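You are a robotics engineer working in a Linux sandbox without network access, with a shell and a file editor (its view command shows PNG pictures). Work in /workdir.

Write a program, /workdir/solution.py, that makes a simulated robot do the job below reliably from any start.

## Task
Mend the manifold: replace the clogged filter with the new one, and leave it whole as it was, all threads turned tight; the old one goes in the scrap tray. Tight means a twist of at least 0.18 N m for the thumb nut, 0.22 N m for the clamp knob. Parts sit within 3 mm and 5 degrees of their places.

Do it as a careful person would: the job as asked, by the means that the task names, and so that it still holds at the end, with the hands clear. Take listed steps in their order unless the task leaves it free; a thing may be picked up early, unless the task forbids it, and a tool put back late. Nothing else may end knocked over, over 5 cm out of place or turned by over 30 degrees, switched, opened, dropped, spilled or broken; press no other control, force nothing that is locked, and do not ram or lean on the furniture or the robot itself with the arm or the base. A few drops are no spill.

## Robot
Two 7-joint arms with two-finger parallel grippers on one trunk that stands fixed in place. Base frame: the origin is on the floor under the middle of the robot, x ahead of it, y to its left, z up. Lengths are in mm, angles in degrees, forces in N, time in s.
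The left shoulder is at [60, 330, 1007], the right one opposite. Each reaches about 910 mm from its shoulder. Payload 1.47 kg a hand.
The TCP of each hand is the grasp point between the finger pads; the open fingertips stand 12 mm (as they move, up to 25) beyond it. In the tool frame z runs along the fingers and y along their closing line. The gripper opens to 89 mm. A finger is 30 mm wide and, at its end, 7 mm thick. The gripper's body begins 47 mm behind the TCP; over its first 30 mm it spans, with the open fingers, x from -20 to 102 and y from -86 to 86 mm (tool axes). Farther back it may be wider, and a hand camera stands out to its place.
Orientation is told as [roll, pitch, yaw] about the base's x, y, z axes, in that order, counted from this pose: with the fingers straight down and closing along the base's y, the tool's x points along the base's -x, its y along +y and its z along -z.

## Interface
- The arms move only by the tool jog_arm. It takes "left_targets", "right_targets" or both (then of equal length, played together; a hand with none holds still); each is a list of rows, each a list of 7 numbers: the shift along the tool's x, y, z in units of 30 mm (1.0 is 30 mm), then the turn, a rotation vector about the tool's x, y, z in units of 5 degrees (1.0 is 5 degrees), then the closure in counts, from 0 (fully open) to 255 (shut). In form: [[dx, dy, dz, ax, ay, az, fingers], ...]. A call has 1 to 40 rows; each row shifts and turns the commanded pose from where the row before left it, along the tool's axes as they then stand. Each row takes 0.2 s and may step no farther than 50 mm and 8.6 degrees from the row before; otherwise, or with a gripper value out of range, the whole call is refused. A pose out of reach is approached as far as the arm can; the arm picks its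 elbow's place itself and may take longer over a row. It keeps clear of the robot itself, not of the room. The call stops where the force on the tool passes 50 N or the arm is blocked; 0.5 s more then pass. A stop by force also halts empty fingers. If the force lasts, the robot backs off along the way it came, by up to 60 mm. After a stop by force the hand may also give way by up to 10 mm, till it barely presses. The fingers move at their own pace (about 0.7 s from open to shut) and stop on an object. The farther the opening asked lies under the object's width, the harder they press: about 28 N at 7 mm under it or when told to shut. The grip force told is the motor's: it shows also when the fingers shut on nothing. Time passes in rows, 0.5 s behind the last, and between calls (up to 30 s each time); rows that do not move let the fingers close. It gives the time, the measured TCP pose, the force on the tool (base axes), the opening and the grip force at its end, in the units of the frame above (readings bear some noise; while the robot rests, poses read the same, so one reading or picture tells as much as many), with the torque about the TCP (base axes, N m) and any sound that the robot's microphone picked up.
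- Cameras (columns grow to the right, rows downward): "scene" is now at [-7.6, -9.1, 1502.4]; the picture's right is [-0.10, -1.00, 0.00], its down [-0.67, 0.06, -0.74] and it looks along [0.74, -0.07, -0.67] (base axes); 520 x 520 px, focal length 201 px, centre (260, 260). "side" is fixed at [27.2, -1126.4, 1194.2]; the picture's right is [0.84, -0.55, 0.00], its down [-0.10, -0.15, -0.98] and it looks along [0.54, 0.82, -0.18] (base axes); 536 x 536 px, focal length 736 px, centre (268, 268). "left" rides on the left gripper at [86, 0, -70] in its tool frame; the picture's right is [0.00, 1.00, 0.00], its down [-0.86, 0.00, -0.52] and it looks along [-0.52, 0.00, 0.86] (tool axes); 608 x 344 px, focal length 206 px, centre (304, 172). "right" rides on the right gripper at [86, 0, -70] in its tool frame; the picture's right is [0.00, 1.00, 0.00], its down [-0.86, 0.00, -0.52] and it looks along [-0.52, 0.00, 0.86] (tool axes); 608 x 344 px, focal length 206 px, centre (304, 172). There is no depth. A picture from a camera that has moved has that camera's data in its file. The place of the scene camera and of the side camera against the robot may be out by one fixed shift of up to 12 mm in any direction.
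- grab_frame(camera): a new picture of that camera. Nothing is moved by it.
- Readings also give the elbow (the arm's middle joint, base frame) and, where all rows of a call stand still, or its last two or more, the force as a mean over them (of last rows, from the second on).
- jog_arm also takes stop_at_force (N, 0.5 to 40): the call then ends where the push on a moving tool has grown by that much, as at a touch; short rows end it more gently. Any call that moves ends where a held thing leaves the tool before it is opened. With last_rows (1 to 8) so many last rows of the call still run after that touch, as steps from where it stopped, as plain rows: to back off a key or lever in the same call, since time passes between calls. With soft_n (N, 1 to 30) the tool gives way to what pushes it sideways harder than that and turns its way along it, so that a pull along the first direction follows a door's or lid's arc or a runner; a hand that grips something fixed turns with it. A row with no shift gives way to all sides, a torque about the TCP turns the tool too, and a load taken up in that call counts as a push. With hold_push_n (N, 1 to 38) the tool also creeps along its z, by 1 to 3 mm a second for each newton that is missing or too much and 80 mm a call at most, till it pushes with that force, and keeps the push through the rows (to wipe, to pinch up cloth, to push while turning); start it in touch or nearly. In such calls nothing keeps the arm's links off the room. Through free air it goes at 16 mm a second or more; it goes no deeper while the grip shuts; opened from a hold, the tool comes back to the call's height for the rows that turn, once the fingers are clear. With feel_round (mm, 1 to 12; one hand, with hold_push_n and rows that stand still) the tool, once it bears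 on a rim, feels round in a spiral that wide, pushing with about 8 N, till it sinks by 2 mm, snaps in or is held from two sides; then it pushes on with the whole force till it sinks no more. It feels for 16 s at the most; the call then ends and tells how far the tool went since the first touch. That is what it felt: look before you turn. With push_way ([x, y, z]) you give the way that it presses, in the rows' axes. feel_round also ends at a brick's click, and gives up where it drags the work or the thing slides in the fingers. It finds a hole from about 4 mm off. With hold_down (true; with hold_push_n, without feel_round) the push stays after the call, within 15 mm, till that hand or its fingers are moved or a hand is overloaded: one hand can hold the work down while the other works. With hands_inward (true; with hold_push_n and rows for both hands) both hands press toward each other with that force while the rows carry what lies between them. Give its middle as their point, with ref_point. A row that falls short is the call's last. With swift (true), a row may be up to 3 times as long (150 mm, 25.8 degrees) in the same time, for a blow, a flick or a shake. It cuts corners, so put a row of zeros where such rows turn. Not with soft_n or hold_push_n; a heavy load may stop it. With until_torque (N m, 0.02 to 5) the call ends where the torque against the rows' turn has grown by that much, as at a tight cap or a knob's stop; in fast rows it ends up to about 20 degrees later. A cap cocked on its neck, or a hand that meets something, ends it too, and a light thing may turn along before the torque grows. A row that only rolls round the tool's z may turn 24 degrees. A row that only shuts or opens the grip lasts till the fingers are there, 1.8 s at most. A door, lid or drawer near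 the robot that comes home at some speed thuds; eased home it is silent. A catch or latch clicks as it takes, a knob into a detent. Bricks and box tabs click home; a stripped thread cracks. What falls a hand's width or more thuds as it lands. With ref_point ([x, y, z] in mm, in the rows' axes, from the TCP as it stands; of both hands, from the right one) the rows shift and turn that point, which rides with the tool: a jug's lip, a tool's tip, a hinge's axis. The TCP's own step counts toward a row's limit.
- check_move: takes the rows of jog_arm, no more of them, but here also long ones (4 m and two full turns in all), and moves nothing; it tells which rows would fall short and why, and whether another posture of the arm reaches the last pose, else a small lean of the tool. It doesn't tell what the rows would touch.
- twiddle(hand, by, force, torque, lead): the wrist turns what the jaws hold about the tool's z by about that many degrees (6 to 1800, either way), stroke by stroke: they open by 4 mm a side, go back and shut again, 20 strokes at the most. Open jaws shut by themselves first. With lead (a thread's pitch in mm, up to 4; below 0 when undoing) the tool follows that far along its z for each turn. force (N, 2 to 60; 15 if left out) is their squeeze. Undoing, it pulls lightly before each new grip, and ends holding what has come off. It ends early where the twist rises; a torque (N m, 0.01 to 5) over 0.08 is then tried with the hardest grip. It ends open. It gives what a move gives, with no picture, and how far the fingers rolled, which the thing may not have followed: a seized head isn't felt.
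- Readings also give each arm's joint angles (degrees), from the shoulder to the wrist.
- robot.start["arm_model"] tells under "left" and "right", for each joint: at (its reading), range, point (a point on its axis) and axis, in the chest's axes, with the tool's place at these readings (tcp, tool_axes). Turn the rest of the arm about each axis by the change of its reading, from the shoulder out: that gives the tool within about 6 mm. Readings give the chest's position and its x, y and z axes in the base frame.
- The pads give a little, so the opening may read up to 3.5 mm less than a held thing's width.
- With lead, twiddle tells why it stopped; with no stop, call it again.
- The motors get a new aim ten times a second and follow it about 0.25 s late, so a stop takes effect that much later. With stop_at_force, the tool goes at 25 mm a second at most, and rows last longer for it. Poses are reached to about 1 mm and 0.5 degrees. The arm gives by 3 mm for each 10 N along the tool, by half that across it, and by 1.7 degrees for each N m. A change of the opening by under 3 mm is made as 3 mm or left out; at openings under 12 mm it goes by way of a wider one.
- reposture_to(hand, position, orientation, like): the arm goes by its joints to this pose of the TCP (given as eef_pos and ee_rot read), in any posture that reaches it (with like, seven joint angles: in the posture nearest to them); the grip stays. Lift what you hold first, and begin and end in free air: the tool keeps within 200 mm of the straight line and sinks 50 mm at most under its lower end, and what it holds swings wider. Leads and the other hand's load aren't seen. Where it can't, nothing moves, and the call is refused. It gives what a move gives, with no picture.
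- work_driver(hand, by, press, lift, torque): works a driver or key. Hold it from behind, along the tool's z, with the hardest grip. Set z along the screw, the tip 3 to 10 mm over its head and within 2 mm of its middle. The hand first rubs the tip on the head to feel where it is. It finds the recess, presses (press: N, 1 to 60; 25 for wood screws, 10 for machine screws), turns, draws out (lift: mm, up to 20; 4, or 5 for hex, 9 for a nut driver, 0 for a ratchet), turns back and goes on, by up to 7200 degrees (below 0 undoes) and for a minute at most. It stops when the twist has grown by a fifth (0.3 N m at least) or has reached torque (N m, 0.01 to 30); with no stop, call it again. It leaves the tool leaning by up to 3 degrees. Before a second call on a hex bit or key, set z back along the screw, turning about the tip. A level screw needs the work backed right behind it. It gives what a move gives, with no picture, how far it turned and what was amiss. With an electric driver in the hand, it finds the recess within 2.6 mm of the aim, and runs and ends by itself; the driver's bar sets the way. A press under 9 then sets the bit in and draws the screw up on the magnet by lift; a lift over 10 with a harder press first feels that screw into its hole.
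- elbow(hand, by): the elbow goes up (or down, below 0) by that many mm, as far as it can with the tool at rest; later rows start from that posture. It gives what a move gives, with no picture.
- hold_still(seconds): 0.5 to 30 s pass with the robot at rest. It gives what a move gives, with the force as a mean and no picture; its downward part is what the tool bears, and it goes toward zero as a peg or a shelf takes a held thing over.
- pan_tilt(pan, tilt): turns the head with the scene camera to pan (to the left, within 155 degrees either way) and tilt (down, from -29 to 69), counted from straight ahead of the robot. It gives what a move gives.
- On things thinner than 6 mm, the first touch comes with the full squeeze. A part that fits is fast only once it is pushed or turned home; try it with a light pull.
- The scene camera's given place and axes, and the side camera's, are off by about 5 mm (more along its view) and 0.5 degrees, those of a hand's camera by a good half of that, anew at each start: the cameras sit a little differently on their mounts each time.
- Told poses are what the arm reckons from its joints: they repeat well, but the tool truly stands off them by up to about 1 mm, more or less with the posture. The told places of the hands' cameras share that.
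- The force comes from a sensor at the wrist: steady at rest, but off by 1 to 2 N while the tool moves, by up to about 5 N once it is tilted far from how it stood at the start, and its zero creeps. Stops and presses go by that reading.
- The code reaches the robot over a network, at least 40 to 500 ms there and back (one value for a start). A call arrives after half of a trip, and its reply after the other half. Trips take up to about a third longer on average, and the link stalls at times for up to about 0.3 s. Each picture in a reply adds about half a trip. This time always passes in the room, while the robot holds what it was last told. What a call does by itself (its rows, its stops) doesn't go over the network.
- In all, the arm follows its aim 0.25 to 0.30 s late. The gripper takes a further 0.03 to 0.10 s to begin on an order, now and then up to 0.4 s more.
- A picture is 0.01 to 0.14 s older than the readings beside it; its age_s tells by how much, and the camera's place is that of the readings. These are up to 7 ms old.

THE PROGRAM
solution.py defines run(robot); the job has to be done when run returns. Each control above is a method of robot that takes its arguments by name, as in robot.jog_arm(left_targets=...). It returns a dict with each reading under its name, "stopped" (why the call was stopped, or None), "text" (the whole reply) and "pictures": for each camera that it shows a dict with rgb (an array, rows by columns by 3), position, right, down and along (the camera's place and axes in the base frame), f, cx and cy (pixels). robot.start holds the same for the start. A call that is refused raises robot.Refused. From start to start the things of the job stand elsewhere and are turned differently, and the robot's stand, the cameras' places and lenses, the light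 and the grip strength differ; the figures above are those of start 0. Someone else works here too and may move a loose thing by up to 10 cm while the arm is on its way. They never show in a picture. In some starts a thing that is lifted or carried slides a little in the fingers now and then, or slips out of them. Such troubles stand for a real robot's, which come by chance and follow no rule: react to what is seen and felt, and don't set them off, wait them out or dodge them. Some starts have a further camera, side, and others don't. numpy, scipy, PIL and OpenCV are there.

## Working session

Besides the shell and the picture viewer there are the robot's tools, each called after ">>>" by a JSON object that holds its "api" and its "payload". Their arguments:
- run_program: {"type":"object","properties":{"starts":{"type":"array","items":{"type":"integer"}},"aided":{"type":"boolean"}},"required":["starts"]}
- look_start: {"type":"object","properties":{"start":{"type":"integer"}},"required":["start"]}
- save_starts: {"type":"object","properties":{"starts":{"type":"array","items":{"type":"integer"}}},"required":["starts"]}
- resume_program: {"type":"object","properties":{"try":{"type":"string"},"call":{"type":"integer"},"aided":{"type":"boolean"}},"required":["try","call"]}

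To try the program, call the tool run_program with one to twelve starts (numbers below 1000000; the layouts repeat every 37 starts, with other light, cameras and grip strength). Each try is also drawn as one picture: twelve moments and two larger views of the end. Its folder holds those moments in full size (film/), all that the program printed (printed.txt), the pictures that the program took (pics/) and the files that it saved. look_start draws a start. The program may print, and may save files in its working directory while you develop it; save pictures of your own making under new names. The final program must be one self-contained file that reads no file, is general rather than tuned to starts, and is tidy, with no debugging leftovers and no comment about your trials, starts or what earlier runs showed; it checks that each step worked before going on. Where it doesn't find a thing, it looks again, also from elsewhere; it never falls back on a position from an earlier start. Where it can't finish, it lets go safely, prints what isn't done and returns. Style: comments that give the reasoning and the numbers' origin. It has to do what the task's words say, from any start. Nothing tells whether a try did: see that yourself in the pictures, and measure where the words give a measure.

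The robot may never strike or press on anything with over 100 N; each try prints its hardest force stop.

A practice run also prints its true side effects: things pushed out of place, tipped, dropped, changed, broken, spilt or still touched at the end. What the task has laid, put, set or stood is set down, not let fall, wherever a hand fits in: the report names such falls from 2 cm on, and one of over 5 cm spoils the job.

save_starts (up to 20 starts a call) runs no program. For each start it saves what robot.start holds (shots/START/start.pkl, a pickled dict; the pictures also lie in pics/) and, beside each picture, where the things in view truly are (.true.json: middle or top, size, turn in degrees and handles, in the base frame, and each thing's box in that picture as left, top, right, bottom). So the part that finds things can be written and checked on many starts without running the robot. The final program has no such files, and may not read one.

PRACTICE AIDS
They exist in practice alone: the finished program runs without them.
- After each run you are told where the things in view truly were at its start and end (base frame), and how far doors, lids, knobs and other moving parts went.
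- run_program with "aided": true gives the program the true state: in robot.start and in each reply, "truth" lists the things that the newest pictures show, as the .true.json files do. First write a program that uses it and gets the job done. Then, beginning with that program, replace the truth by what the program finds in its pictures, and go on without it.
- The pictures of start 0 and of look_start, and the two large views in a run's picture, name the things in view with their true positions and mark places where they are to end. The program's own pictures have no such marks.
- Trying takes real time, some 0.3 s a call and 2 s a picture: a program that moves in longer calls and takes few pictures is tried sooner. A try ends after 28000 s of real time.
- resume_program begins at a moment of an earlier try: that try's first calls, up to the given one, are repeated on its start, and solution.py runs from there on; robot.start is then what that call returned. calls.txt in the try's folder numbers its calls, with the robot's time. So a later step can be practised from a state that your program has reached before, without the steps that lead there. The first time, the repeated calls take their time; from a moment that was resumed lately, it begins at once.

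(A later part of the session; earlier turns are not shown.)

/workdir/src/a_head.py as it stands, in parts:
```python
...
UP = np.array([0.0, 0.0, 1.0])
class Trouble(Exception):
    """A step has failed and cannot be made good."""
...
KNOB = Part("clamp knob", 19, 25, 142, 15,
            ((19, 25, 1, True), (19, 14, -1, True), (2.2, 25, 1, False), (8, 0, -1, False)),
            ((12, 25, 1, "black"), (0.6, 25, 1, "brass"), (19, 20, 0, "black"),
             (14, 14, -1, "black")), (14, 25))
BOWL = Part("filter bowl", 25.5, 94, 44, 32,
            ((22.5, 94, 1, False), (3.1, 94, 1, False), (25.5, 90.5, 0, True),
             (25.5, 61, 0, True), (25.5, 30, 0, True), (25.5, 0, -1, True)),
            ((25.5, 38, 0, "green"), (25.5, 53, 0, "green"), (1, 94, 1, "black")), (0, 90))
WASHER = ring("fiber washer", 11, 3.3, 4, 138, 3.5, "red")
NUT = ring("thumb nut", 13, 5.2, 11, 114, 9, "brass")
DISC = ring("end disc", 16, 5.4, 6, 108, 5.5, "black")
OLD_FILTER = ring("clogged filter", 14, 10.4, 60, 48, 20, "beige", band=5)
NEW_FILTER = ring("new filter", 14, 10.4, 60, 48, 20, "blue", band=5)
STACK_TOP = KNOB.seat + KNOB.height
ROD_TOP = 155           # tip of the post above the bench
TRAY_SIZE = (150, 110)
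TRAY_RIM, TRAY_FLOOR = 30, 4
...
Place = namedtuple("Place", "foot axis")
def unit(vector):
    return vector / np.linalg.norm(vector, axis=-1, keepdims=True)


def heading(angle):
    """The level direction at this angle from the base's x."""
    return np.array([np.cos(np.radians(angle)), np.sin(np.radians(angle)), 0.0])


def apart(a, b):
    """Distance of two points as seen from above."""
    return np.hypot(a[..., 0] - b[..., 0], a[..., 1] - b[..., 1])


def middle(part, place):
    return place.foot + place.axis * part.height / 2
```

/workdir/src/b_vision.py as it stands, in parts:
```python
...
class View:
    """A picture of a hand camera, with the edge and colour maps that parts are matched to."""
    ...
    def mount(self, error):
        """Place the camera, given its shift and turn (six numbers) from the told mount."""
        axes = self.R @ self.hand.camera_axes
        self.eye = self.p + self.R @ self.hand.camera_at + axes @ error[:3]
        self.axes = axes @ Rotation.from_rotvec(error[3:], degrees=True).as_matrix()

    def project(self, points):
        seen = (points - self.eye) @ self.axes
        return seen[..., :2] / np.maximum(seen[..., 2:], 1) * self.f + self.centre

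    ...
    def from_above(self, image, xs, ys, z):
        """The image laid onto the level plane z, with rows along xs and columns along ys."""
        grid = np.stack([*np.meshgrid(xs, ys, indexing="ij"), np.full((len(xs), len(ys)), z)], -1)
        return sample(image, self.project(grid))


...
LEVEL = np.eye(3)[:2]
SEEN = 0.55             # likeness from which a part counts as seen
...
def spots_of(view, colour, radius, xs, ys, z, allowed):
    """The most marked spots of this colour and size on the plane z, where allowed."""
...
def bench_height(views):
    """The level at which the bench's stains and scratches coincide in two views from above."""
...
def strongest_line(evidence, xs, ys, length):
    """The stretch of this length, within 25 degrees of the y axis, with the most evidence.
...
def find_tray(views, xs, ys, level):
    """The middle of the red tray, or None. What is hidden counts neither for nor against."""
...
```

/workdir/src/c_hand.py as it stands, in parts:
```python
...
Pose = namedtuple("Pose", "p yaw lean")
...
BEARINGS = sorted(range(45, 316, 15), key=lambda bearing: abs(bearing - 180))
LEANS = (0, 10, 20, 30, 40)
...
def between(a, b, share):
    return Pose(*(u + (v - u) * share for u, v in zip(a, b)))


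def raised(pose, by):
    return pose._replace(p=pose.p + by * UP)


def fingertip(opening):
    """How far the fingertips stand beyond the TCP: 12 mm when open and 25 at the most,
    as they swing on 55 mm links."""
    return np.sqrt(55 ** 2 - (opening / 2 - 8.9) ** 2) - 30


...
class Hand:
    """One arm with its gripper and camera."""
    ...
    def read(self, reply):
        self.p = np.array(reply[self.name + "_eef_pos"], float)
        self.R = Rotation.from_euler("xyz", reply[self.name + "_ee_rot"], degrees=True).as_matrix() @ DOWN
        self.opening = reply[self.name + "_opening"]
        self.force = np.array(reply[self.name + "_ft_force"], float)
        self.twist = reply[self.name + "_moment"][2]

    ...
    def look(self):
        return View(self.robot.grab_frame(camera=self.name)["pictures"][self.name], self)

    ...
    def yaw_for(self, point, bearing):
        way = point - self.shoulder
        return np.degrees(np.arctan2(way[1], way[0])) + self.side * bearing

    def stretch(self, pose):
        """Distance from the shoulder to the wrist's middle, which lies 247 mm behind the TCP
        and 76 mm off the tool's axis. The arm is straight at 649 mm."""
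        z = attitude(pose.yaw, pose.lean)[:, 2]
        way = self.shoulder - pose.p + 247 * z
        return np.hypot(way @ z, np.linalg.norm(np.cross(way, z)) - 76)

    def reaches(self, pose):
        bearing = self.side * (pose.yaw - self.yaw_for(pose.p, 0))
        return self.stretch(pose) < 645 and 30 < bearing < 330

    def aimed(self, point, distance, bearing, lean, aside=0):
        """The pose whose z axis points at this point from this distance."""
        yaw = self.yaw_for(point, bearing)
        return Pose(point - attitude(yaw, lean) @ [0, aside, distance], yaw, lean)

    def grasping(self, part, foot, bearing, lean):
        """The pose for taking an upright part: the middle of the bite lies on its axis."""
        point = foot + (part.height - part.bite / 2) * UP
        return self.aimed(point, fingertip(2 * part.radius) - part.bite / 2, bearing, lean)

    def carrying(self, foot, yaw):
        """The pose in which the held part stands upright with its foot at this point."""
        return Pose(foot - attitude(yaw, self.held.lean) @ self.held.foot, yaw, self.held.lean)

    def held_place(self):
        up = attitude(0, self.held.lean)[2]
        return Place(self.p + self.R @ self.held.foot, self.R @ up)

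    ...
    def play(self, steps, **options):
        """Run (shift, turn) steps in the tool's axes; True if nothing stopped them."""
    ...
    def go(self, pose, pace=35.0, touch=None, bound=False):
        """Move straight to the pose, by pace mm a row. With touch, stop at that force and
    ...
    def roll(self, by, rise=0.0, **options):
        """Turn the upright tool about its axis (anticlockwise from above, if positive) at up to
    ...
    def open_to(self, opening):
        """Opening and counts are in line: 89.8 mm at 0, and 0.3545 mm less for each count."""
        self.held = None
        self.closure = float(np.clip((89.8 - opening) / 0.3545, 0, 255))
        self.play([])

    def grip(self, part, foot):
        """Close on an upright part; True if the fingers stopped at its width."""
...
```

```bash
cd /workdir; cat > src/d_job.py <<'EOF'
# ---------------------------------------------------------------------------------------
# The job

# Torque to turn each thread to. The task asks for 0.18 and 0.22; the wrist reads to about
# 0.03, and these leave four times that in hand.
TIGHT = {NUT: 0.30, KNOB: 0.35}
THREAD = 6              # both threads run 6 mm from their first turn to their seat ...
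PITCH = 1.0             # ... at this much a turn, right-handed
# Sideways offsets to try when a part catches on the post. The bores have 0.4 mm of play and
# the post's ends are chamfered, so rings 0.8 mm apart leave no gaps.
SEARCH = [np.zeros(3)] * 2 + [0.8 * n * heading(a) for n in (1, 2, 3)
                              for a in np.arange(0, 360, 60 / n)]


class Job:
    def __init__(self, robot):
        self.hands = [Hand(robot, "left"), Hand(robot, "right")]
        self.main = None                # the hand that works at the post
        self.post = None                # where the post's axis meets the bench
        self.leaflet = self.edge = None     # lines on the bench, each as (middle, normal)
        self.tray = None                # middle of the tray's floor
        self.stack = [OLD_FILTER, DISC, NUT, BOWL, WASHER, KNOB]
        self.loose = {}                 # part: its place on the bench

    def on_post(self, height):
        return self.post + height * UP

    # Keeping clear

    def clearance(self, hand, pose, opening, but=None):
        """Distance of the hand in this pose from the nearest thing on the bench."""
        points = hand.points(pose, opening)
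        height = points[:, 2] - self.post[2]
        # Upright cylinders as (middle, radius, top): the manifold's plate, its block with the
        # ports, and the post, thickened so that it cannot slip between the hand's points.
        things = [(self.post, 82, 10), (self.post, 60, 42), (self.post, 14, ROD_TOP)]
        things += [(self.post, part.radius, part.seat + part.height) for part in self.stack]
        for part, place in self.loose.items():
            if part is not but:
                top = part.height if abs(place.axis[2]) > 0.5 else 2 * part.radius
                reach = part.radius + part.height / 2 * np.hypot(*place.axis[:2])
                things.append((middle(part, place), reach, top + place.foot[2] - self.post[2]))
        if self.tray is not None:
            things.append((self.tray, np.hypot(*TRAY_SIZE) / 2, TRAY_RIM))
        gaps = [np.maximum(apart(points, at) - radius, height - top) for at, radius, top in things]
        return min(np.min(gaps), self.leaflet_gap(points).min())

    def leaflet_gap(self, points):
        """The leaflet is 420 mm wide and 265 mm high, and leans back by 1 in 2."""
        at, normal = self.leaflet
        height = points[..., 2] - self.post[2]
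        return np.maximum.reduce([0.9 * (0.5 * height - (points - at) @ normal),
                                  abs((points - at) @ np.cross(UP, normal)) - 215, height - 270])

    def choose(self, hand, poses, opening, room=15, but=None):
        """The first pose in reach that has this much room, else the roomiest, else None."""
        best, most = None, -np.inf
        for pose in filter(hand.reaches, poses):
            gap = self.clearance(hand, pose, opening, but)
            if gap >= room:
                return pose
            if gap > most:
                best, most = pose, gap
        return best

    def travel(self, hand, goal):
        """Go up, across and down to the goal, no higher than the things on the way demand."""
        for other in self.hands:
            if other is not hand:
                self.rest(other)

        def margin(a, b):
            length = np.linalg.norm(b.p - a.p) + 2 * abs(b.yaw - a.yaw)
            shares = np.linspace(0, 1, int(length / 10) + 2)
            path = [between(a, b, share) for share in shares]
            if max(hand.stretch(pose) for pose in path) > 647:
                return -np.inf
            gaps = np.array([self.clearance(hand, pose, hand.opening) for pose in path])
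            # At speed the arm strays by some 10 mm from its line; near the ends it does not.
            wanted = np.minimum(20, 5 + 0.2 * length * np.minimum(shares, 1 - shares))
            return min((gaps - wanted).min(), 0)

        start, best, route = hand.pose, -np.inf, None
        for level in np.arange(min(start.p[2], goal.p[2]), self.post[2] + 350, 15):
            ends = [raised(pose, max(level - pose.p[2], 0)) for pose in (start, goal)]
            score = margin(*ends)
            if score > best:
                best, route = score, ends
            if best == 0:
                break
        if best < -15:
            raise Trouble(f"there is no free way for the {hand.name} hand")
        for pose in (*route, goal):
            if np.linalg.norm(pose.p - hand.pose.p) + abs(pose.yaw - hand.pose.yaw) > 0.01:
                hand.go(pose)

    def rest(self, hand):
        """Draw the hand back before its own shoulder, out of the other's way."""
        pose = Pose(hand.shoulder + [390, 70 * hand.side, 45], hand.side * 180.0, 0.0)
        if np.linalg.norm(hand.pose.p - pose.p) > 10:
            high = raised(hand.pose, max(self.post[2] + 260 - hand.pose.p[2], 0))
            while high.p[2] > hand.pose.p[2] and hand.stretch(high) > 645:
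                high = raised(high, -5)
            hand.go(high)
            hand.go(pose)

    def view_of(self, hand, point, distance, bearings=BEARINGS, leans=LEANS, aside=0):
        """Take a picture with this point ahead of the fingers; None if that is out of reach."""
        poses = (hand.aimed(point, distance, b, lean, aside) for lean in leans for b in bearings)
        pose = self.choose(hand, poses, hand.opening, room=8)
        if pose is None:
            return None
        self.travel(hand, pose)
        return hand.look()

    # Getting to know the bench

    def survey(self):
        """Look down from high up with both hands and find the manifold and what lies about."""
        for hand in self.hands:
            # Half a turn of the wrist, taken while moving out, leaves the other hand room.
            hand.open_to(6)
            hand.go(Pose(hand.shoulder + [440, -50 * hand.side, 95], hand.side * 90.0, 0.0))
        views, level = [], None
        xs, ys = np.arange(350, 1000, 3.0), np.arange(-650, 650, 3.0)
        for ahead, inward in ((630, 70), (550, 150), (590, -30)):
            for hand in self.hands:
                # At a lean of 31 degrees the camera looks straight down.
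                hand.go(Pose(hand.shoulder + [ahead, -inward * hand.side, 65], hand.side * 180.0, 31.0))
                views.append(hand.look())
            level = level or bench_height(views)
            found = {part: max((match(view, part, Place(np.append(spot[:2], foot), UP), 20)
                                for view in views
                                for spot in spots_of(view, part.patches[0][3], part.radius, xs, ys,
                                                     foot + part.height, lambda spot: True)),
                               key=lambda result: result[0], default=(0, None))
                     for part, foot in ((KNOB, level + KNOB.seat), (NEW_FILTER, level))}
            self.tray = find_tray(views, xs, ys, level)
            missing = [part.name for part in found if found[part][0] < SEEN]
            missing += ["scrap tray"] * (self.tray is None)
            if not missing:
                break
        else:
            raise Trouble("could not find the " + " or the ".join(missing))
        self.post = found[KNOB][1].foot - KNOB.seat * UP
        self.loose[NEW_FILTER] = found[NEW_FILTER][1]
        self.main = min(self.hands, key=lambda hand: apart(hand.shoulder, self.post))

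        # The leaflet's foot is a step from grey to white behind the manifold.
        xs = np.arange(self.post[0] + 70, self.post[0] + 500, 3.0)
        step = 0
        for view in views:
            light, shown = (view.from_above(m, xs, ys, level) for m in (np.log(view.grey + 0.1), view.free))
            step += np.clip(light[6:] - light[:-6], -0.2, 0.2) * (shown[6:] * shown[:-6] > 0.99)
        self.leaflet = strongest_line(np.float32(step), xs[3:-3], ys, 420)
        # The bench's front edge is a thin line of bare wood before it.
        xs = np.arange(self.post[0] - 400, self.post[0] - 40, 3.0)
        wood = sum(view.from_above(np.clip(view.rgb[..., 0] - view.rgb[..., 2], 0, 0.4) * view.free,
                                   xs, ys, level) for view in views)
        self.edge = strongest_line(wood - cv2.blur(wood, (1, 11)), xs, ys, 900)

    def calibrate(self, hand):
        """Find the camera's true mount by looking at the knob from several sides.

        The told mount is off by several mm, and the parts go onto the post with 0.4 mm of
        play. For the main hand this also gives the post's place as that arm reckons it."""
        hand.open_to(62)
        # (distance, bearing, leans, aside): the views off to the sides show the camera's
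        # error along its axis; those round the upright tool show the rest.
        plan = [(110, 180, (25, 35, 45), 0), (60, 180, (15, 35, 45), 45), (60, 180, (15, 35, 45), -45)]
        if hand is self.main:
            plan += [(32, bearing, (0,), 0) for bearing in (300, 180, 60)]
        guess, doubt = self.on_post(STACK_TOP), np.full(3, 10.0 if hand is self.main else 1.0)
        sights = []

        def misfit(x):
            misses = []
            for view, pixel in sights:
                view.mount(x[3:])
                misses += list((view.project(x[:3]) - pixel) / 0.25)
            # The mount is told to about 2 mm (5 along the view) and 0.3 degrees.
            return [*misses, *((x[:3] - guess) / doubt), *(x[3:] / [2, 2, 5, 0.3, 0.3, 0.3])]

        def solve():
            x = least_squares(misfit, np.append(guess, hand.camera_error)).x
            hand.camera_error = x[3:]
            if hand is self.main:
                self.post = x[:3] - STACK_TOP * UP
            return np.abs(misfit(x)[:2 * len(sights)]).max()

        for distance, bearing, leans, aside in plan:
            view = self.view_of(hand, self.on_post(STACK_TOP), distance, [bearing], leans, aside)
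            likeness, place = match(view, KNOB, Place(self.on_post(KNOB.seat), UP), 25) if view else (0, None)
            if likeness > SEEN:
                sights.append((view, view.project(place.foot + KNOB.height * UP)))
                solve()
        if hand is not self.main:
            return
        if len(sights) < len(plan) - 1:
            raise Trouble("could not measure where the post stands")

        # Pictures give the height to a millimetre or two; the washer needs better, so feel it.
        hand.open_to(14)
        above = hand.aimed(self.on_post(STACK_TOP), fingertip(14) + 7, 60, 0)
        hand.go(above)
        if hand.go(raised(above, -14), pace=0.7, touch=3):
            raise Trouble("the clamp knob is not where it was seen")
        guess[2], doubt[2] = hand.p[2] - fingertip(hand.opening), 0.1
        hand.go(above)
        if solve() > 8:
            raise Trouble("the pictures of the manifold disagree with each other")
        for part, place in self.loose.items():
            place.foot[2] = self.post[2]
        self.tray[2] = self.post[2] + TRAY_FLOOR

    # Finding loose parts

    def find(self, view, part, span):
        """Look for a loose part within span of its last known place and note where it is."""
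        last = self.loose[part]
        likeness, place = match(view, part, last, 8)
        if likeness < SEEN:
            near = middle(part, last)
            xs, ys = (np.arange(-span, span, 2.0) + c for c in near[:2])

            def allowed(spot):
                return self.leaflet_gap(spot) > 0 and all(
                    apart(spot, middle(other, at)) > other.radius + 5
                    for other, at in self.loose.items() if other is not part)

            _, height, _, colour = part.patches[0]
            for spot in spots_of(view, colour, part.radius, xs, ys, self.post[2] + height, allowed):
                result = match(view, part, Place(np.append(spot[:2], self.post[2]), UP), 12 + part.radius)
                if result[0] > likeness:
                    likeness, place = result
        if likeness > SEEN:
            self.loose[part] = place
        return likeness > SEEN

    def notice(self, view, but=None):
        """Note whatever else this picture shows to have been moved."""
        for part in list(self.loose):
            if part is not but:
                self.find(view, part, 130)

    def sight(self, hand, part):
        """Find a loose part, from above its last place first and then from farther round."""
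        last = middle(part, self.loose[part])
        aims = [(last, 150, BEARINGS)]
        aims += [(last + reach * heading(angle), 210, BEARINGS[turn:]) for reach, turn in ((90, 0), (220, 5))
                 for angle in (0, 90, 180, 270)]
        for point, distance, bearings in aims:
            for looker in sorted(self.hands, key=lambda other: other is not hand):
                view = self.view_of(looker, point, distance, bearings, LEANS[1:])
                if view:
                    self.notice(view, but=part)
                    if self.find(view, part, 400):
                        return
                    break
        raise Trouble(f"could not find the {part.name}")

    # Taking

    def ways(self, part, hands, low, lift):
        """The (hand, lean) pairs that can hold the part at this point and lift it by so much."""
        return [(hand, lean) for lean in LEANS for hand in hands
                if all(hand.stretch(raised(hand.grasping(part, low, 180, lean), by)) < 642 for by in (0, lift))]

    def post_ways(self, part):
        return self.ways(part, [self.main], self.on_post(part.seat), ROD_TOP + 8 - part.seat)

    def pick(self, part, wanted):
        """Take a part off the bench, in one of the wanted ways if it can; gives the hand, or None."""
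        opening = 2 * part.radius + 20

        def plan():
            foot = self.loose[part].foot
            nearest = sorted(self.hands, key=lambda hand: apart(hand.shoulder, foot))
            possible = self.ways(part, nearest, foot, 50)
            best, most = None, -np.inf
            for hand, lean in sorted(possible, key=lambda way: way not in wanted):
                poses = (hand.grasping(part, foot, bearing, lean) for bearing in BEARINGS)
                pose = self.choose(hand, poses, opening, but=part)
                gap = min(self.clearance(hand, pose, opening, part), 6)
                if gap > most:
                    best, most = (hand, pose), gap
            if best is None:
                raise Trouble(f"the {part.name} is out of reach")
            return best

        self.sight(plan()[0], part)
        hand, grasp = plan()
        hand.open_to(opening)

        # A picture tells precisely where a part is across the view, but less so along it. So
        # take two from close by, a quarter turn apart, and trust each where it is good.
        foot = self.loose[part].foot
        bearing = hand.side * (grasp.yaw - hand.yaw_for(foot, 0))
        sideways = sorted(BEARINGS, key=lambda other: abs(abs(other - bearing) - 90))[:8]
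        weights, weighted = np.zeros((2, 2)), np.zeros(2)
        for bearings, leans in ((sideways, LEANS), ([bearing], [grasp.lean])):
            view = self.view_of(hand, foot + part.height * UP, 36 + grasp.lean / 2, bearings, leans)
            if view:
                likeness, place = match(view, part, Place(foot, UP), 8)
                if likeness < SEEN:
                    return None
                across = unit(np.cross(UP, foot - view.eye))[:2]
                weight = np.outer(across, across) + 0.05 * np.eye(2)
                weights, weighted = weights + weight, weighted + weight @ place.foot[:2]
        if weights.any():
            foot = np.append(np.linalg.solve(weights, weighted), foot[2])
        self.loose[part] = Place(foot, UP)

        grasp = hand.grasping(part, foot, bearing, grasp.lean)
        above = raised(grasp, part.bite + 8)
        hand.go(above)
        if hand.go(raised(grasp, 2), pace=3, touch=6) and hand.go(grasp) and hand.grip(part, foot):
            del self.loose[part]
            self.grip_view = hand.look()
            hand.go(raised(grasp, 15), pace=5)
            return hand
        hand.open_to(opening)
        hand.go(above)
        return None

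    def take_off(self, part, wanted):
        """Take the top part off the post; gives the hand, or None."""
        hand, ways = self.main, self.post_ways(part)
        lean = min(ways, key=lambda way: way not in wanted, default=(hand, None))[1]
        if lean is None or (lean and part in TIGHT):
            raise Trouble("the manifold is out of reach")
        seat, opening = self.on_post(part.seat), 2 * part.radius + 14
        top = max(ROD_TOP, part.seat + part.height) + 8
        grasp = hand.grasping(part, seat, 180 + 135 * -hand.side * (part in TIGHT), lean)
        above = raised(grasp, top - (part.seat + part.height - part.bite) + lean / 3)
        self.travel(hand, above)
        hand.open_to(opening)
        if not (hand.go(raised(grasp, 2), pace=4, touch=6) and hand.go(grasp)):
            hand.go(above)
            return None
        if not (self.unscrew(hand, part) if part in TIGHT else hand.grip(part, seat)):
            hand.open_to(opening)
            hand.go(above)
            return None
        self.stack.remove(part)
        self.grip_view = hand.look()
        if not hand.go(hand.carrying(self.on_post(ROD_TOP + 8), hand.pose.yaw), pace=4, touch=15):
            raise Trouble(f"the {part.name} sticks on the post")
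        return hand

    def unscrew(self, hand, part):
        """Undo a thread in strokes of three quarters of a turn; True with the part free in hand."""
        start = hand.pose
        for stroke in range(16):        # twice what the thread needs
            rise = min(0.75 * PITCH * stroke, THREAD + 1)
            hand.go(raised(start, rise))
            unloaded = hand.force[2]
            if not hand.grip(part, self.on_post(part.seat + rise)):
                return False
            hand.roll(270, 0.75 * PITCH)
            # The arm gives 3 mm to 10 N, so a part that is still on its thread pulls back
            # with 8 N against a lift of 2.5 mm.
            hand.go(raised(hand.pose, 2.5), bound=True)
            if unloaded - hand.force[2] < 3:
                return True
            hand.go(raised(hand.pose, -2.5), bound=True)
            hand.open_to(2 * part.radius + 12)
            hand.roll(-270)
        raise Trouble(f"the {part.name} does not come off its thread")

    # Putting

    def check_grip(self, hand):
        """See how the part sits in the fingers now."""
        view = hand.look()
        return view

    def free_spot(self, hand, wanted):
        """A spot on the bench for the held part, from which it can be taken in a wanted way."""
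        part, _, lean = hand.held
        xs, ys = np.arange(-200, 200, 10.0), np.arange(-500, 500, 10.0)
        spots = self.post + np.stack(np.meshgrid(xs, ys, [0]), -1).reshape(-1, 3)
        # The hand's body sweeps 112 mm round a part and its fingers 55 mm; the body clears
        # whatever is lower than 60 mm. A part that rolls should stay on the bench.
        gaps = [apart(spots, self.post) - 150, apart(spots, self.tray) - 150,
                self.leaflet_gap(spots) - 110, (spots - self.edge[0]) @ self.edge[1] - 95]
        for other, place in self.loose.items():
            tallest = max(part.height, other.height)
            gaps.append(apart(spots, middle(other, place)) - (145 if tallest > 60 else 100 if tallest > 30 else 80))
        cost = apart(spots, hand.p) + 0.5 * apart(spots, hand.shoulder) - 10 * np.minimum(np.min(gaps, 0), 0)
        for spot in spots[np.argsort(cost)]:
            if (hand, lean) in self.ways(part, [hand], spot, 120) and (
                    not wanted or set(wanted) & set(self.ways(part, self.hands, spot, 120))):
                return spot
        raise Trouble(f"there is no room to put the {part.name} down")

    def lower(self, hand, spot, slack):
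        """Let the held part down till it touches; True if that is within slack of the spot."""
        yaw = hand.pose.yaw
        if hand.go(hand.carrying(spot + slack * UP, yaw), pace=5, touch=6):
            return not hand.go(hand.carrying(spot - slack * UP, yaw), pace=0.8, touch=3)
        return False

    def let_go(self, hand, rise):
        hand.open_to(2 * hand.held.part.radius + 14)
        hand.go(raised(hand.pose, rise), pace=10)

    def hover(self, hand, foot):
        """Carry the part to this point, turning the wrist no more than need be."""
        yaws = sorted((hand.yaw_for(foot, bearing) for bearing in BEARINGS),
                      key=lambda yaw: abs(yaw - hand.pose.yaw))
        low = self.choose(hand, (hand.carrying(foot, yaw) for yaw in yaws
                                 if hand.reaches(hand.carrying(foot + 60 * UP, yaw))), hand.opening + 20)
        if low is None:
            return False
        self.travel(hand, raised(low, 30))
        return True

    def park(self, hand, wanted=()):
        """Stand the held part on the bench."""
        part = hand.held.part
        for _ in range(3):
            spot = self.free_spot(hand, wanted)
            if self.hover(hand, spot):
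                self.check_grip(hand)
                if self.lower(hand, spot, 4):
                    self.loose[part] = Place(np.append(hand.held_place().foot[:2], spot[2]), UP)
                    self.let_go(hand, part.bite + 25)
                    self.find(hand.look(), part, 60)
                    return True
                hand.go(hand.carrying(spot + 110 * UP, hand.pose.yaw))
                self.notice(hand.look())
        raise Trouble(f"could not stand the {part.name} on the bench")

    def put_in_tray(self, hand):
        """Stand the held part in the tray, after looking whether that has been moved."""
        part = hand.held.part
        for _ in range(4):
            # From 100 mm up, the camera sees the tray past the part in the fingers.
            if not self.hover(hand, self.tray + 70 * UP):
                return False
            xs, ys = (np.arange(-240, 240, 3.0) + c for c in self.tray[:2])
            tray = find_tray([self.check_grip(hand)], xs, ys, self.post[2])
            if tray is None:
                raise Trouble("could not find the scrap tray")
            moved, self.tray = apart(tray, self.tray), tray
            if moved < 25:
                hand.go(hand.carrying(tray + 45 * UP, hand.pose.yaw))
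                if self.lower(hand, tray, 5):
                    self.loose[part] = Place(np.append(hand.held_place().foot[:2], tray[2]), UP)
                    self.let_go(hand, part.bite + 25)
                    return self.find(hand.look(), part, 60) or True
                hand.go(hand.carrying(tray + 100 * UP, hand.pose.yaw))
        return False

    def put_on_post(self, hand):
        """Thread the held part onto the post and down to its seat; True if it sits there."""
        part = hand.held.part
        landing = part.seat + THREAD * (part in TIGHT)
        yaw = hand.yaw_for(self.post, 180 + 135 * hand.side * (part in TIGHT))
        self.travel(hand, hand.carrying(self.on_post(ROD_TOP + 8), yaw))
        self.check_grip(hand)
        height = ROD_TOP + 3
        for offset in SEARCH:
            hand.go(hand.carrying(self.on_post(height) + offset, yaw))
            hand.go(hand.carrying(self.on_post(landing - 3) + offset, yaw),
                    pace=1.0 if height - landing < 60 else 1.5, touch=5, bound=True)
            height = hand.held_place().foot[2] - self.post[2]
            if height < landing + 1.5:
                break
            height += 2.5
            hand.go(raised(hand.pose, 2.5), bound=True)
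        else:
            hand.go(hand.carrying(self.on_post(ROD_TOP + 8), yaw), pace=4)
            return False
        if part in TIGHT:
            self.screw_tight(hand, part)
        self.stack.append(part)
        self.let_go(hand, max(ROD_TOP - part.seat - part.height, 0) + part.bite + 8 + hand.pose.lean / 3)
        likeness, place = match(hand.look(), part, Place(self.on_post(part.seat), UP), 12, UP[None])
        return True

    def screw_tight(self, hand, part):
        """Run the held part down its thread in strokes, then tighten it in small steps."""
        start, zero = hand.pose, hand.twist
        turned, snug = 0.0, False
        while turned < 360 * 2 * THREAD / PITCH:
            left = 270 - (start.yaw - hand.pose.yaw)
            if left < 5:
                sunk = min(PITCH * turned / 360, THREAD)
                hand.open_to(2 * part.radius + 12)
                hand.roll(270 - left)
                hand.go(hand.grasping(part, self.on_post(part.seat + THREAD - sunk), 180 + 135 * hand.side, 0))
                zero = hand.twist
                if not hand.grip(part, self.on_post(part.seat + THREAD - sunk)):
                    raise Trouble(f"the {part.name} has not stayed on its thread")
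                continue
            before = hand.pose.yaw
            if snug:
                hand.roll(-3)
            else:
                # A fast stroke overruns its stop by 20 degrees, which adds about 0.14 N m.
                # The first strokes press 1 mm (3 N) ahead so that the thread takes.
                hand.roll(-left, -PITCH * left / 360 - (turned < 400), until_torque=0.08)
            turned += before - hand.pose.yaw
            twist = hand.twist - zero
            snug = snug or twist > 0.07
            if twist > TIGHT[part]:
                return
        raise Trouble(f"the {part.name} does not come tight")

    # The whole

    def bring(self, part, ways, put):
        """Take a part from wherever it is and put it; ways() tells which grips serve for that."""
        for _ in range(8):
            try:
                hand = self.take_off(part, ways()) if part in self.stack else self.pick(part, ways())
                if hand is None:
                    continue
                if (hand, hand.held.lean) in ways() and put(hand):
                    return
                if hand.held:
                    self.park(hand, ways())
            except Dropped:
                raise Trouble(f"dropped the {part.name}")
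        raise Trouble(f"could not handle the {part.name}")

    def work(self):
        self.survey()
        for hand in sorted(self.hands, key=lambda hand: hand is not self.main):
            self.calibrate(hand)
        for part in (KNOB, WASHER, BOWL, NUT, DISC):
            self.bring(part, lambda: self.post_ways(part), lambda hand: self.park(hand, self.post_ways(part)))
        self.bring(OLD_FILTER, lambda: self.ways(OLD_FILTER, self.hands, self.tray, 130), self.put_in_tray)
        for part in (NEW_FILTER, DISC, NUT, BOWL, WASHER, KNOB):
            self.bring(part, lambda: self.post_ways(part), self.put_on_post)
        for hand in self.hands:
            self.rest(hand)


def run(robot):
    job = Job(robot)
    try:
        job.work()
    except Trouble as trouble:
        print("Not done:", trouble)
EOF
cat > dev/hook.py <<'EOF'


# ======== development tracing ========
import pickle as _pk, traceback as _tb, time as _time
_T = {"t": 0.0, "truth": None, "stack": [], "n": 0, "known": {}}
_LOG, _VIEWS = [], []
def _fmt(x):
    if isinstance(x, Part): return x.name
    if isinstance(x, Hand): return x.name
    if isinstance(x, View): return f"view{x.index}"
    if isinstance(x, (float, np.floating)): return f"{x:.2f}"
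    if isinstance(x, np.ndarray): return "[" + " ".join(f"{v:.2f}" for v in x.ravel()[:6]) + "]"
    if isinstance(x, (tuple, list)): return "(" + ",".join(_fmt(v) for v in x[:6]) + ")"
    if callable(x): return "fn"
    return str(x)
def _log(s): _LOG.append(f"{_T['t']:7.1f} #{_T['n']:<4d}" + " " * len(_T["stack"]) + s)
class _Robot:
    def __init__(s, r): s.r = r; s.start = r.start; s.Refused = r.Refused
    def __getattr__(s, k):
        def call(**a):
            rep = getattr(s.r, k)(**a); _T["n"] += 1
            _T["t"] = rep.get("time_s", _T["t"])
            if k == "grab_frame":
                _T["pic"] = rep["pictures"][a["camera"]]; _T["truth"] = rep.get("truth")
                for t in rep.get("truth") or []:
                    c = np.array(t.get("centre", t.get("top"))); o = _T["known"].get(t["name"])
                    if o is None or np.abs(o[0] - c).max() > 0.5 or o[1] != t.get("tilt"): _log(f"  TRUTH {t['name']} {c.tolist()} tilt {t.get('tilt')}")
                    _T["known"][t["name"]] = c, t.get("tilt")
            if rep.get("stopped") or "sound" in rep or "heard" in rep.get("text", ""): _log(f"  STOP {rep.get('stopped')} {[(q, rep[q]) for q in rep if 'sound' in q or 'heard' in q or 'micro' in q]}")
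            return rep
        return call
def _wrap(owner, name, after=None):
    f = getattr(owner, name)
    def g(*a, **k):
        head = name + "(" + ",".join([_fmt(x) for x in a if not isinstance(x, Job)] + [f"{q}={_fmt(v)}" for q, v in k.items()]) + ")"
        if owner is Job: _log("> " + head)
        _T["stack"].append(name + ":" + "/".join(x.name for x in a if isinstance(x, Part)))
        try: r = f(*a, **k)
        except Exception as e:
            _T["stack"].pop(); _log(f"! {head} {type(e).__name__} {e}"); raise
        _T["stack"].pop()
        extra = after(*a) if after else ""
        if owner is not Job or r is not None or extra: _log(("< " + name if owner is Job else head) + f" = {_fmt(r)} {extra}")
        return r
    setattr(owner, name, g)
def _state(h, *a): return f"err {_fmt(h.p - h.pose.p)} z {h.p[2]:.1f} yaw {h.pose.yaw:.0f} F {_fmt(h.force)} M {h.twist:.3f} w {h.opening}"
for _n in ("go", "roll", "grip"): _wrap(Hand, _n, _state)
for _n in [n for n in vars(Job) if not n.startswith("_") and n not in ("on_post", "clearance", "leaflet_gap", "choose", "ways", "post_ways", "rest", "travel", "view_of", "calibrate", "survey", "work", "find", "notice")]: _wrap(Job, _n)
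_wrap(Job, "calibrate", lambda j, h: f"post {_fmt(j.post)} cam {_fmt(h.camera_error)}")
_wrap(Job, "survey", lambda j: f"post {_fmt(j.post)} tray {_fmt(j.tray)} leaflet {_fmt(j.leaflet)} edge {_fmt(j.edge)}")
_init = View.__init__
def _vinit(s, picture, hand):
    _init(s, picture, hand); s.index = len(_VIEWS)
    _VIEWS.append(dict(pic=picture, p=hand.p, R=hand.R, hand=hand.name, opening=hand.opening, at=hand.camera_at, axes=hand.camera_axes, err=hand.camera_error.copy(),
                       truth=_T["truth"], stack=list(_T["stack"]), held=hand.held and (hand.held.part.name, hand.held.foot, hand.held.lean), t=_T["t"], call=_T["n"], matches=[],
                       post=None if _T["job"].post is None else _T["job"].post.copy()))
    _log(f"view{s.index} {hand.name}")
View.__init__ = _vinit
_match = match
def match(view, part, place, span, directions=LEVEL):
    r = _match(view, part, place, span, directions)
    _VIEWS[view.index]["matches"].append((part.name, tuple(place), span, directions, r[0], tuple(r[1])))
    if r[0] > 0.45 or span < 13 and "notice" not in str(_T["stack"]) and _T["stack"][-1].split(":")[0] != "sight": _log(f"  match view{view.index} {part.name} {r[0]:.2f} at {_fmt(r[1].foot)} axis {_fmt(r[1].axis)} moved {_fmt(r[1].foot - place.foot)}")
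    return r
_jinit = Job.__init__
def _ji(s, robot): _T["job"] = s; _jinit(s, robot)
Job.__init__ = _ji
_run = run
def run(robot):
    t0 = _time.process_time()
    try: _run(_Robot(robot))
    except Exception: print(_tb.format_exc()[-900:])
    finally:
        open("trace.txt", "w").write("\n".join(_LOG) + "\n"); _pk.dump(_VIEWS, open("views.pkl", "wb"))
        print(f"t {_T['t']} calls {_T['n']} views {len(_VIEWS)} cpu {_time.process_time() - t0:.0f}")
EOF
cat > dev/build.sh <<'EOF'
#!/bin/bash
cd /workdir
cat src/a_head.py src/b_vision.py src/c_hand.py src/d_job.py > dev/sol.py
if [ "$1" = final ]; then cp dev/sol.py solution.py; else cat dev/sol.py dev/hook.py > solution.py; fi
python3 -c "exec(open('solution.py').read())" && wc -l dev/sol.py
EOF
chmod +x dev/build.sh; dev/build.sh
```

```text
1049 dev/sol.py
```

>>> {"api": "run_program", "payload": {"starts": [0,5], "aided": true}}

```text
start 0: the program ran to its end; ended at 105 s after 60 calls; force stops 0; side effects: mf knob is still touched; picture: runs/012_start0/film.png
truly, at the start (base frame, mm): bowl seal middle [690.0, -100.0, 782.0], turned -90.0 degrees; new filter middle [576.0, -181.0, 770.0], turned -146.0 degrees; filter bowl middle [690.0, -100.0, 831.0], turned -90.0 degrees; fiber washer middle [690.0, -100.0, 880.0], turned -90.0 degrees; clamp knob middle [690.0, -100.0, 894.0], turned -90.0 degrees; scrap top [745.0, 180.0, 744.0], turned -55.0 degrees
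truly, at the end (base frame, mm): bowl seal middle [690.0, -100.0, 782.0], turned -90.0 degrees; new filter middle [576.0, -181.0, 770.0], turned -146.0 degrees; filter bowl middle [690.0, -100.0, 831.0], turned -90.0 degrees; fiber washer middle [690.0, -100.0, 880.0], turned -90.0 degrees; clamp knob middle [690.0, -100.0, 896.0], turned 91.0 degrees; scrap top [745.0, 180.0, 744.0], turned -55.0 degrees; leaflet middle [988.0, -203.0, 873.0], turned -86.0 degrees; scrap tray middle [745.0, 180.0, 755.0], turned -55.0 degrees
Not done: the clamp knob sticks on the post
t 104.6 calls 60 views 12 cpu 2

start 5: the program ran to its end; ended at 1028 s after 611 calls; force stops 0; side effects: mf nut is still touched; picture: runs/012_start5/film.png
truly, at the start (base frame, mm): bowl seal middle [640.0, 50.0, 782.0], turned -90.0 degrees; new filter middle [715.0, -45.0, 770.0], turned -71.0 degrees; filter bowl middle [640.0, 50.0, 831.0], turned -90.0 degrees; fiber washer middle [640.0, 50.0, 880.0], turned -90.0 degrees; clamp knob middle [640.0, 50.0, 894.0], turned -90.0 degrees; scrap top [661.0, 418.0, 744.0], turned -74.0 degrees
truly, at the end (base frame, mm): bowl seal middle [640.0, 50.0, 782.0], turned -90.0 degrees; new filter middle [639.0, 50.0, 818.0], turned -68.0 degrees; end disc middle [640.0, 50.0, 851.0], turned 90.0 degrees; filter bowl middle [721.0, 279.0, 787.0], turned -84.0 degrees; fiber washer middle [580.0, -90.0, 742.0], turned -88.0 degrees; thumb nut middle [640.0, 50.0, 859.0], turned 101.0 degrees; clamp knob middle [580.0, 190.0, 752.0], turned 174.0 degrees; clogged filter middle [662.0, 420.0, 774.0], turned -86.0 degrees; scrap top [661.0, 418.0, 744.0], turned -74.0 degrees; leaflet middle [884.0, -18.0, 873.0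], turned -79.0 degrees; scrap tray middle [661.0, 418.0, 755.0], turned -74.0 degrees
Not done: the thumb nut does not come tight
t 1028.4 calls 611 views 53 cpu 7
```

```bash
cd /workdir; cut -c1-190 runs/012_start0/trace.txt | tail -42; grep -n "screw_tight" runs/012_start5/trace.txt | head -2
```

```text
   49.1 #30   go(right,([689.81 -99.62 938.19],-39.91,0)) = True err [-0.31 -0.18 0.31] z 938.5 yaw -40 F [0.10 0.20 -0.10] M 0.010 w 14.4
   52.6 #31      STOP stopped in row 14 (right hand): the force on the tool changed by as much as was asked; the commanded pose now lies on the row's line, as far along as the tool got []
   52.6 #31   go(right,([689.81 -99.62 924.19],-39.91,0),pace=0.70,touch=3) = False err [0.00 0.00 0.00] z 931.3 yaw -40 F [0.40 0.10 1.10] M 0.010 w 14.4
   53.7 #32   go(right,([689.81 -99.62 938.19],-39.91,0)) = True err [-0.51 0.02 0.21] z 938.4 yaw -40 F [0.10 0.20 0.20] M 0.010 w 14.4
   53.7 #32  < calibrate = None post [689.81 -99.62 739.32] cam [2.12 -0.61 -1.03 0.09 0.24 0.09]
   53.7 #32  > calibrate(left)
   56.3 #34   go(right,([689.81 -99.62 999.32],-39.91,0)) = True err [-0.21 0.32 -0.12] z 999.2 yaw -40 F [-0.10 0.30 0.30] M 0.010 w 14.4
   61.0 #35   go(right,([450.10 -399.90 1051.80],-180.00,0.00)) = True err [0.60 -0.10 1.70] z 1053.5 yaw -180 F [0.10 0.40 -0.20] M 0.020 w 14.4
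   65.0 #36   go(left,([651.41 -73.42 1006.02],145.69,25)) = True err [0.09 -0.38 1.38] z 1007.4 yaw 146 F [0.20 -0.30 -0.10] M 0.000 w 61.6
   65.0 #37   view8 left
   66.7 #38   go(left,([702.34 -53.70 964.28],145.69,15)) = True err [0.06 0.10 0.82] z 965.1 yaw 146 F [-0.10 -0.30 0.10] M 0.010 w 61.6
   66.7 #39   view9 left
   66.7 #39     match view9 clamp knob 0.45 at [690.62 -104.82 881.32] axis [0.00 0.00 1.00] moved [0.82 -5.20 0.00]
   68.5 #40   go(left,([651.61 -128.04 964.28],145.69,15)) = True err [0.09 -0.16 0.52] z 964.8 yaw 146 F [-0.30 0.00 0.00] M 0.000 w 61.6
   68.5 #41   view10 left
   68.5 #41     match view10 clamp knob 0.92 at [691.24 -103.63 881.32] axis [0.00 0.00 1.00] moved [1.43 -4.01 0.00]
   68.5 #41  < calibrate = None post [689.81 -99.62 739.32] cam [-1.09 2.23 -2.25 -0.14 -0.07 -0.04]
   68.5 #41  > bring(clamp knob,fn,fn)
   68.5 #41   > take_off(clamp knob,((right,0),(right,10),(right,20),(right,30),(right,40)))
   70.0 #42    go(left,([651.61 -128.04 994.32],145.69,15)) = True err [-0.11 0.24 0.48] z 994.8 yaw 146 F [0.00 -0.10 -0.10] M 0.000 w 61.6
   74.3 #43    go(left,([450.10 400.10 1051.80],180.00,0.00)) = True err [0.60 0.60 -0.60] z 1051.2 yaw 180 F [-0.30 -0.10 0.00] M 0.010 w 61.6
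   78.4 #44    go(right,([689.81 -99.62 938.39],-294.91,0)) = True err [-0.11 -0.08 -0.89] z 937.5 yaw -295 F [0.30 0.20 -0.20] M 0.030 w 14.4
   81.8 #46    go(right,([689.81 -99.62 917.39],-294.91,0),pace=4,touch=6) = True err [-0.91 0.42 0.71] z 918.1 yaw -295 F [0.00 0.20 0.10] M 0.010 w 51.6
   82.8 #47    go(right,([689.81 -99.62 915.39],-294.91,0)) = True err [0.09 0.42 0.61] z 916.0 yaw -295 F [0.00 0.10 0.10] M 0.000 w 51.6
   82.8 #47    > unscrew(right,clamp knob)
   83.9 #48     go(right,([689.81 -99.62 915.39],-294.91,0)) = True err [0.09 -0.28 0.41] z 915.8 yaw -295 F [-0.20 0.10 0.20] M 0.020 w 51.6
   85.6 #49     grip(right,clamp knob,[689.81 -99.62 881.32]) = True err [0.09 -0.38 0.41] z 915.8 yaw -295 F [-0.20 0.10 0.10] M 0.010 w 38.0
   88.9 #50     roll(right,270,0.75) = True err [0.09 0.12 0.56] z 916.7 yaw -25 F [-2.10 -0.70 0.00] M 0.040 w 38.0
   89.9 #51     go(right,([689.81 -99.62 918.64],-24.91,0),bound=True) = True err [0.09 0.12 -1.94] z 916.7 yaw -25 F [-1.40 -0.80 -4.00] M 0.000 w 38.0
   91.0 #52     go(right,([689.81 -99.62 916.14],-24.91,0),bound=True) = True err [0.09 0.12 0.46] z 916.6 yaw -25 F [-2.30 -1.50 0.40] M 0.000 w 38.0
   95.4 #54     roll(right,-270) = True err [-0.01 0.22 0.56] z 916.7 yaw -295 F [0.20 0.00 0.00] M 0.010 w 49.1
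   96.5 #55     go(right,([689.81 -99.62 916.14],-294.91,0)) = True err [0.09 0.22 0.56] z 916.7 yaw -295 F [0.20 -0.20 0.00] M 0.010 w 49.1
   98.3 #56     grip(right,clamp knob,[689.81 -99.62 882.07]) = True err [0.19 0.12 0.76] z 916.9 yaw -295 F [0.20 -0.50 0.50] M 0.020 w 38.0
  101.6 #57     roll(right,270,0.75) = True err [0.49 -0.08 1.21] z 918.1 yaw -25 F [0.40 -0.10 0.30] M 0.020 w 38.0
  102.7 #58     go(right,([689.81 -99.62 919.39],-24.91,0),bound=True) = True err [0.39 -0.08 -1.29] z 918.1 yaw -25 F [4.10 0.80 -2.90] M 0.020 w 38.0
  102.7 #58    < unscrew = True 
  102.7 #59      TRUTH clamp knob [690.0, -100.0, 896.0] tilt 0
  102.7 #59    view11 right
  104.6 #60       STOP stopped in row 5 (right hand): the force on the tool changed by as much as was asked; the commanded pose now lies on the row's line, as far along as the tool got []
  104.6 #60    go(right,([690.09 -99.76 937.15],-24.91,0),pace=4,touch=15) = False err [0.00 0.00 0.00] z 918.1 yaw -25 F [3.70 0.90 -0.30] M 0.010 w 38.0
  104.6 #60   ! take_off(clamp knob,((right,0),(right,10),(right,20),(right,30),(right,40))) Trouble the clamp knob sticks on the post
  104.6 #60  ! bring(clamp knob,fn,fn) Trouble the clamp knob sticks on the post
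713:  851.5 #489   > screw_tight(left,thumb nut)
876: 1028.4 #611   ! screw_tight(left,thumb nut) Trouble the thumb nut does not come tight
```

```bash
cd /workdir; awk '/> screw_tight/{f=1} f' runs/012_start5/trace.txt | grep -E "roll\(.*,-|STOP" | sed -E 's/err \[[^]]*\] //' | cut -c1-150 | head -32
```

```text
  855.2 #490    roll(left,-270.00,-1.75,until_torque=0.08) = True z 885.0 yaw 19 F [-0.70 -0.30 3.80] M 0.030 w 25.2
  866.1 #495    roll(left,-270.00,-1.75,until_torque=0.08) = True z 884.1 yaw 19 F [-0.30 -0.20 -0.10] M -0.020 w 25.2
  877.1 #500    roll(left,-270.00,-0.75,until_torque=0.08) = True z 884.2 yaw 19 F [0.00 -0.20 -0.10] M 0.030 w 25.2
  888.5 #505    roll(left,-270.00,-0.75,until_torque=0.08) = True z 882.6 yaw 19 F [0.10 0.50 -0.30] M -0.010 w 25.2
  898.7 #510    roll(left,-270.00,-0.75,until_torque=0.08) = True z 881.8 yaw 19 F [0.60 0.50 -0.40] M -0.020 w 25.2
  910.4 #515    roll(left,-270.00,-0.75,until_torque=0.08) = True z 880.6 yaw 19 F [1.30 2.60 -0.20] M 0.020 w 25.2
  920.4 #520    roll(left,-270.00,-0.75,until_torque=0.08) = True z 880.2 yaw 19 F [3.30 0.90 0.10] M 0.030 w 25.2
  931.1 #525       STOP stopped in row 12 (left hand): the torque grew by the amount asked; the commanded pose is now the measured one []
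  931.1 #525    roll(left,-270.00,-0.75,until_torque=0.08) = False z 879.2 yaw 60 F [0.40 -0.60 -0.10] M -0.220 w 25.2
  932.1 #526       STOP stopped in row 2 (left hand): the torque grew by the amount asked; the commanded pose is now the measured one []
  932.1 #526    roll(left,-41.00,-0.11,until_torque=0.08) = False z 879.2 yaw 58 F [0.60 0.10 -0.30] M -0.170 w 25.2
  933.1 #527       STOP stopped in row 2 (left hand): the torque grew by the amount asked; the commanded pose is now the measured one []
  933.1 #527    roll(left,-38.70,-0.11,until_torque=0.08) = False z 879.2 yaw 56 F [0.40 0.20 -0.30] M -0.180 w 25.2
  934.0 #528       STOP stopped in row 2 (left hand): the torque grew by the amount asked; the commanded pose is now the measured one []
  934.0 #528    roll(left,-36.90,-0.10,until_torque=0.08) = False z 879.2 yaw 55 F [1.10 1.10 -0.40] M -0.210 w 25.2
  935.0 #529       STOP stopped in row 2 (left hand): the torque grew by the amount asked; the commanded pose is now the measured one []
  935.0 #529    roll(left,-36.00,-0.10,until_torque=0.08) = False z 879.1 yaw 53 F [-0.10 1.30 0.00] M -0.160 w 25.2
  936.0 #530       STOP stopped in row 2 (left hand): the torque grew by the amount asked; the commanded pose is now the measured one []
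  936.0 #530    roll(left,-34.10,-0.09,until_torque=0.08) = False z 879.1 yaw 51 F [-0.80 -0.20 0.10] M -0.160 w 25.2
  937.0 #531       STOP stopped in row 2 (left hand): the torque grew by the amount asked; the commanded pose is now the measured one []
  937.0 #531    roll(left,-31.90,-0.09,until_torque=0.08) = False z 879.1 yaw 49 F [1.00 0.50 -0.50] M -0.060 w 25.2
  937.9 #532       STOP stopped in row 2 (left hand): the torque grew by the amount asked; the commanded pose is now the measured one []
  937.9 #532    roll(left,-30.00,-0.08,until_torque=0.08) = False z 879.0 yaw 49 F [-0.80 -0.30 -0.40] M -0.070 w 25.2
  938.9 #533       STOP stopped in row 2 (left hand): the torque grew by the amount asked; the commanded pose is now the measured one []
  938.9 #533    roll(left,-30.00,-0.08,until_torque=0.08) = False z 878.9 yaw 49 F [0.60 1.00 -0.20] M -0.030 w 25.2
  939.8 #534       STOP stopped in row 2 (left hand): the torque grew by the amount asked; the commanded pose is now the measured one []
  939.8 #534    roll(left,-29.20,-0.08,until_torque=0.08) = False z 878.9 yaw 48 F [-0.40 -0.20 -0.30] M -0.070 w 25.2
  940.7 #535       STOP stopped in row 2 (left hand): the torque grew by the amount asked; the commanded pose is now the measured one []
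  940.7 #535    roll(left,-28.80,-0.08,until_torque=0.08) = False z 878.8 yaw 48 F [-0.20 1.00 0.30] M -0.020 w 25.2
  941.7 #536       STOP stopped in row 2 (left hand): the torque grew by the amount asked; the commanded pose is now the measured one []
  941.7 #536    roll(left,-28.70,-0.08,until_torque=0.08) = False z 878.8 yaw 47 F [-0.60 0.60 0.00] M -0.050 w 25.2
  942.6 #537       STOP stopped in row 2 (left hand): the torque grew by the amount asked; the commanded pose is now the measured one []
```

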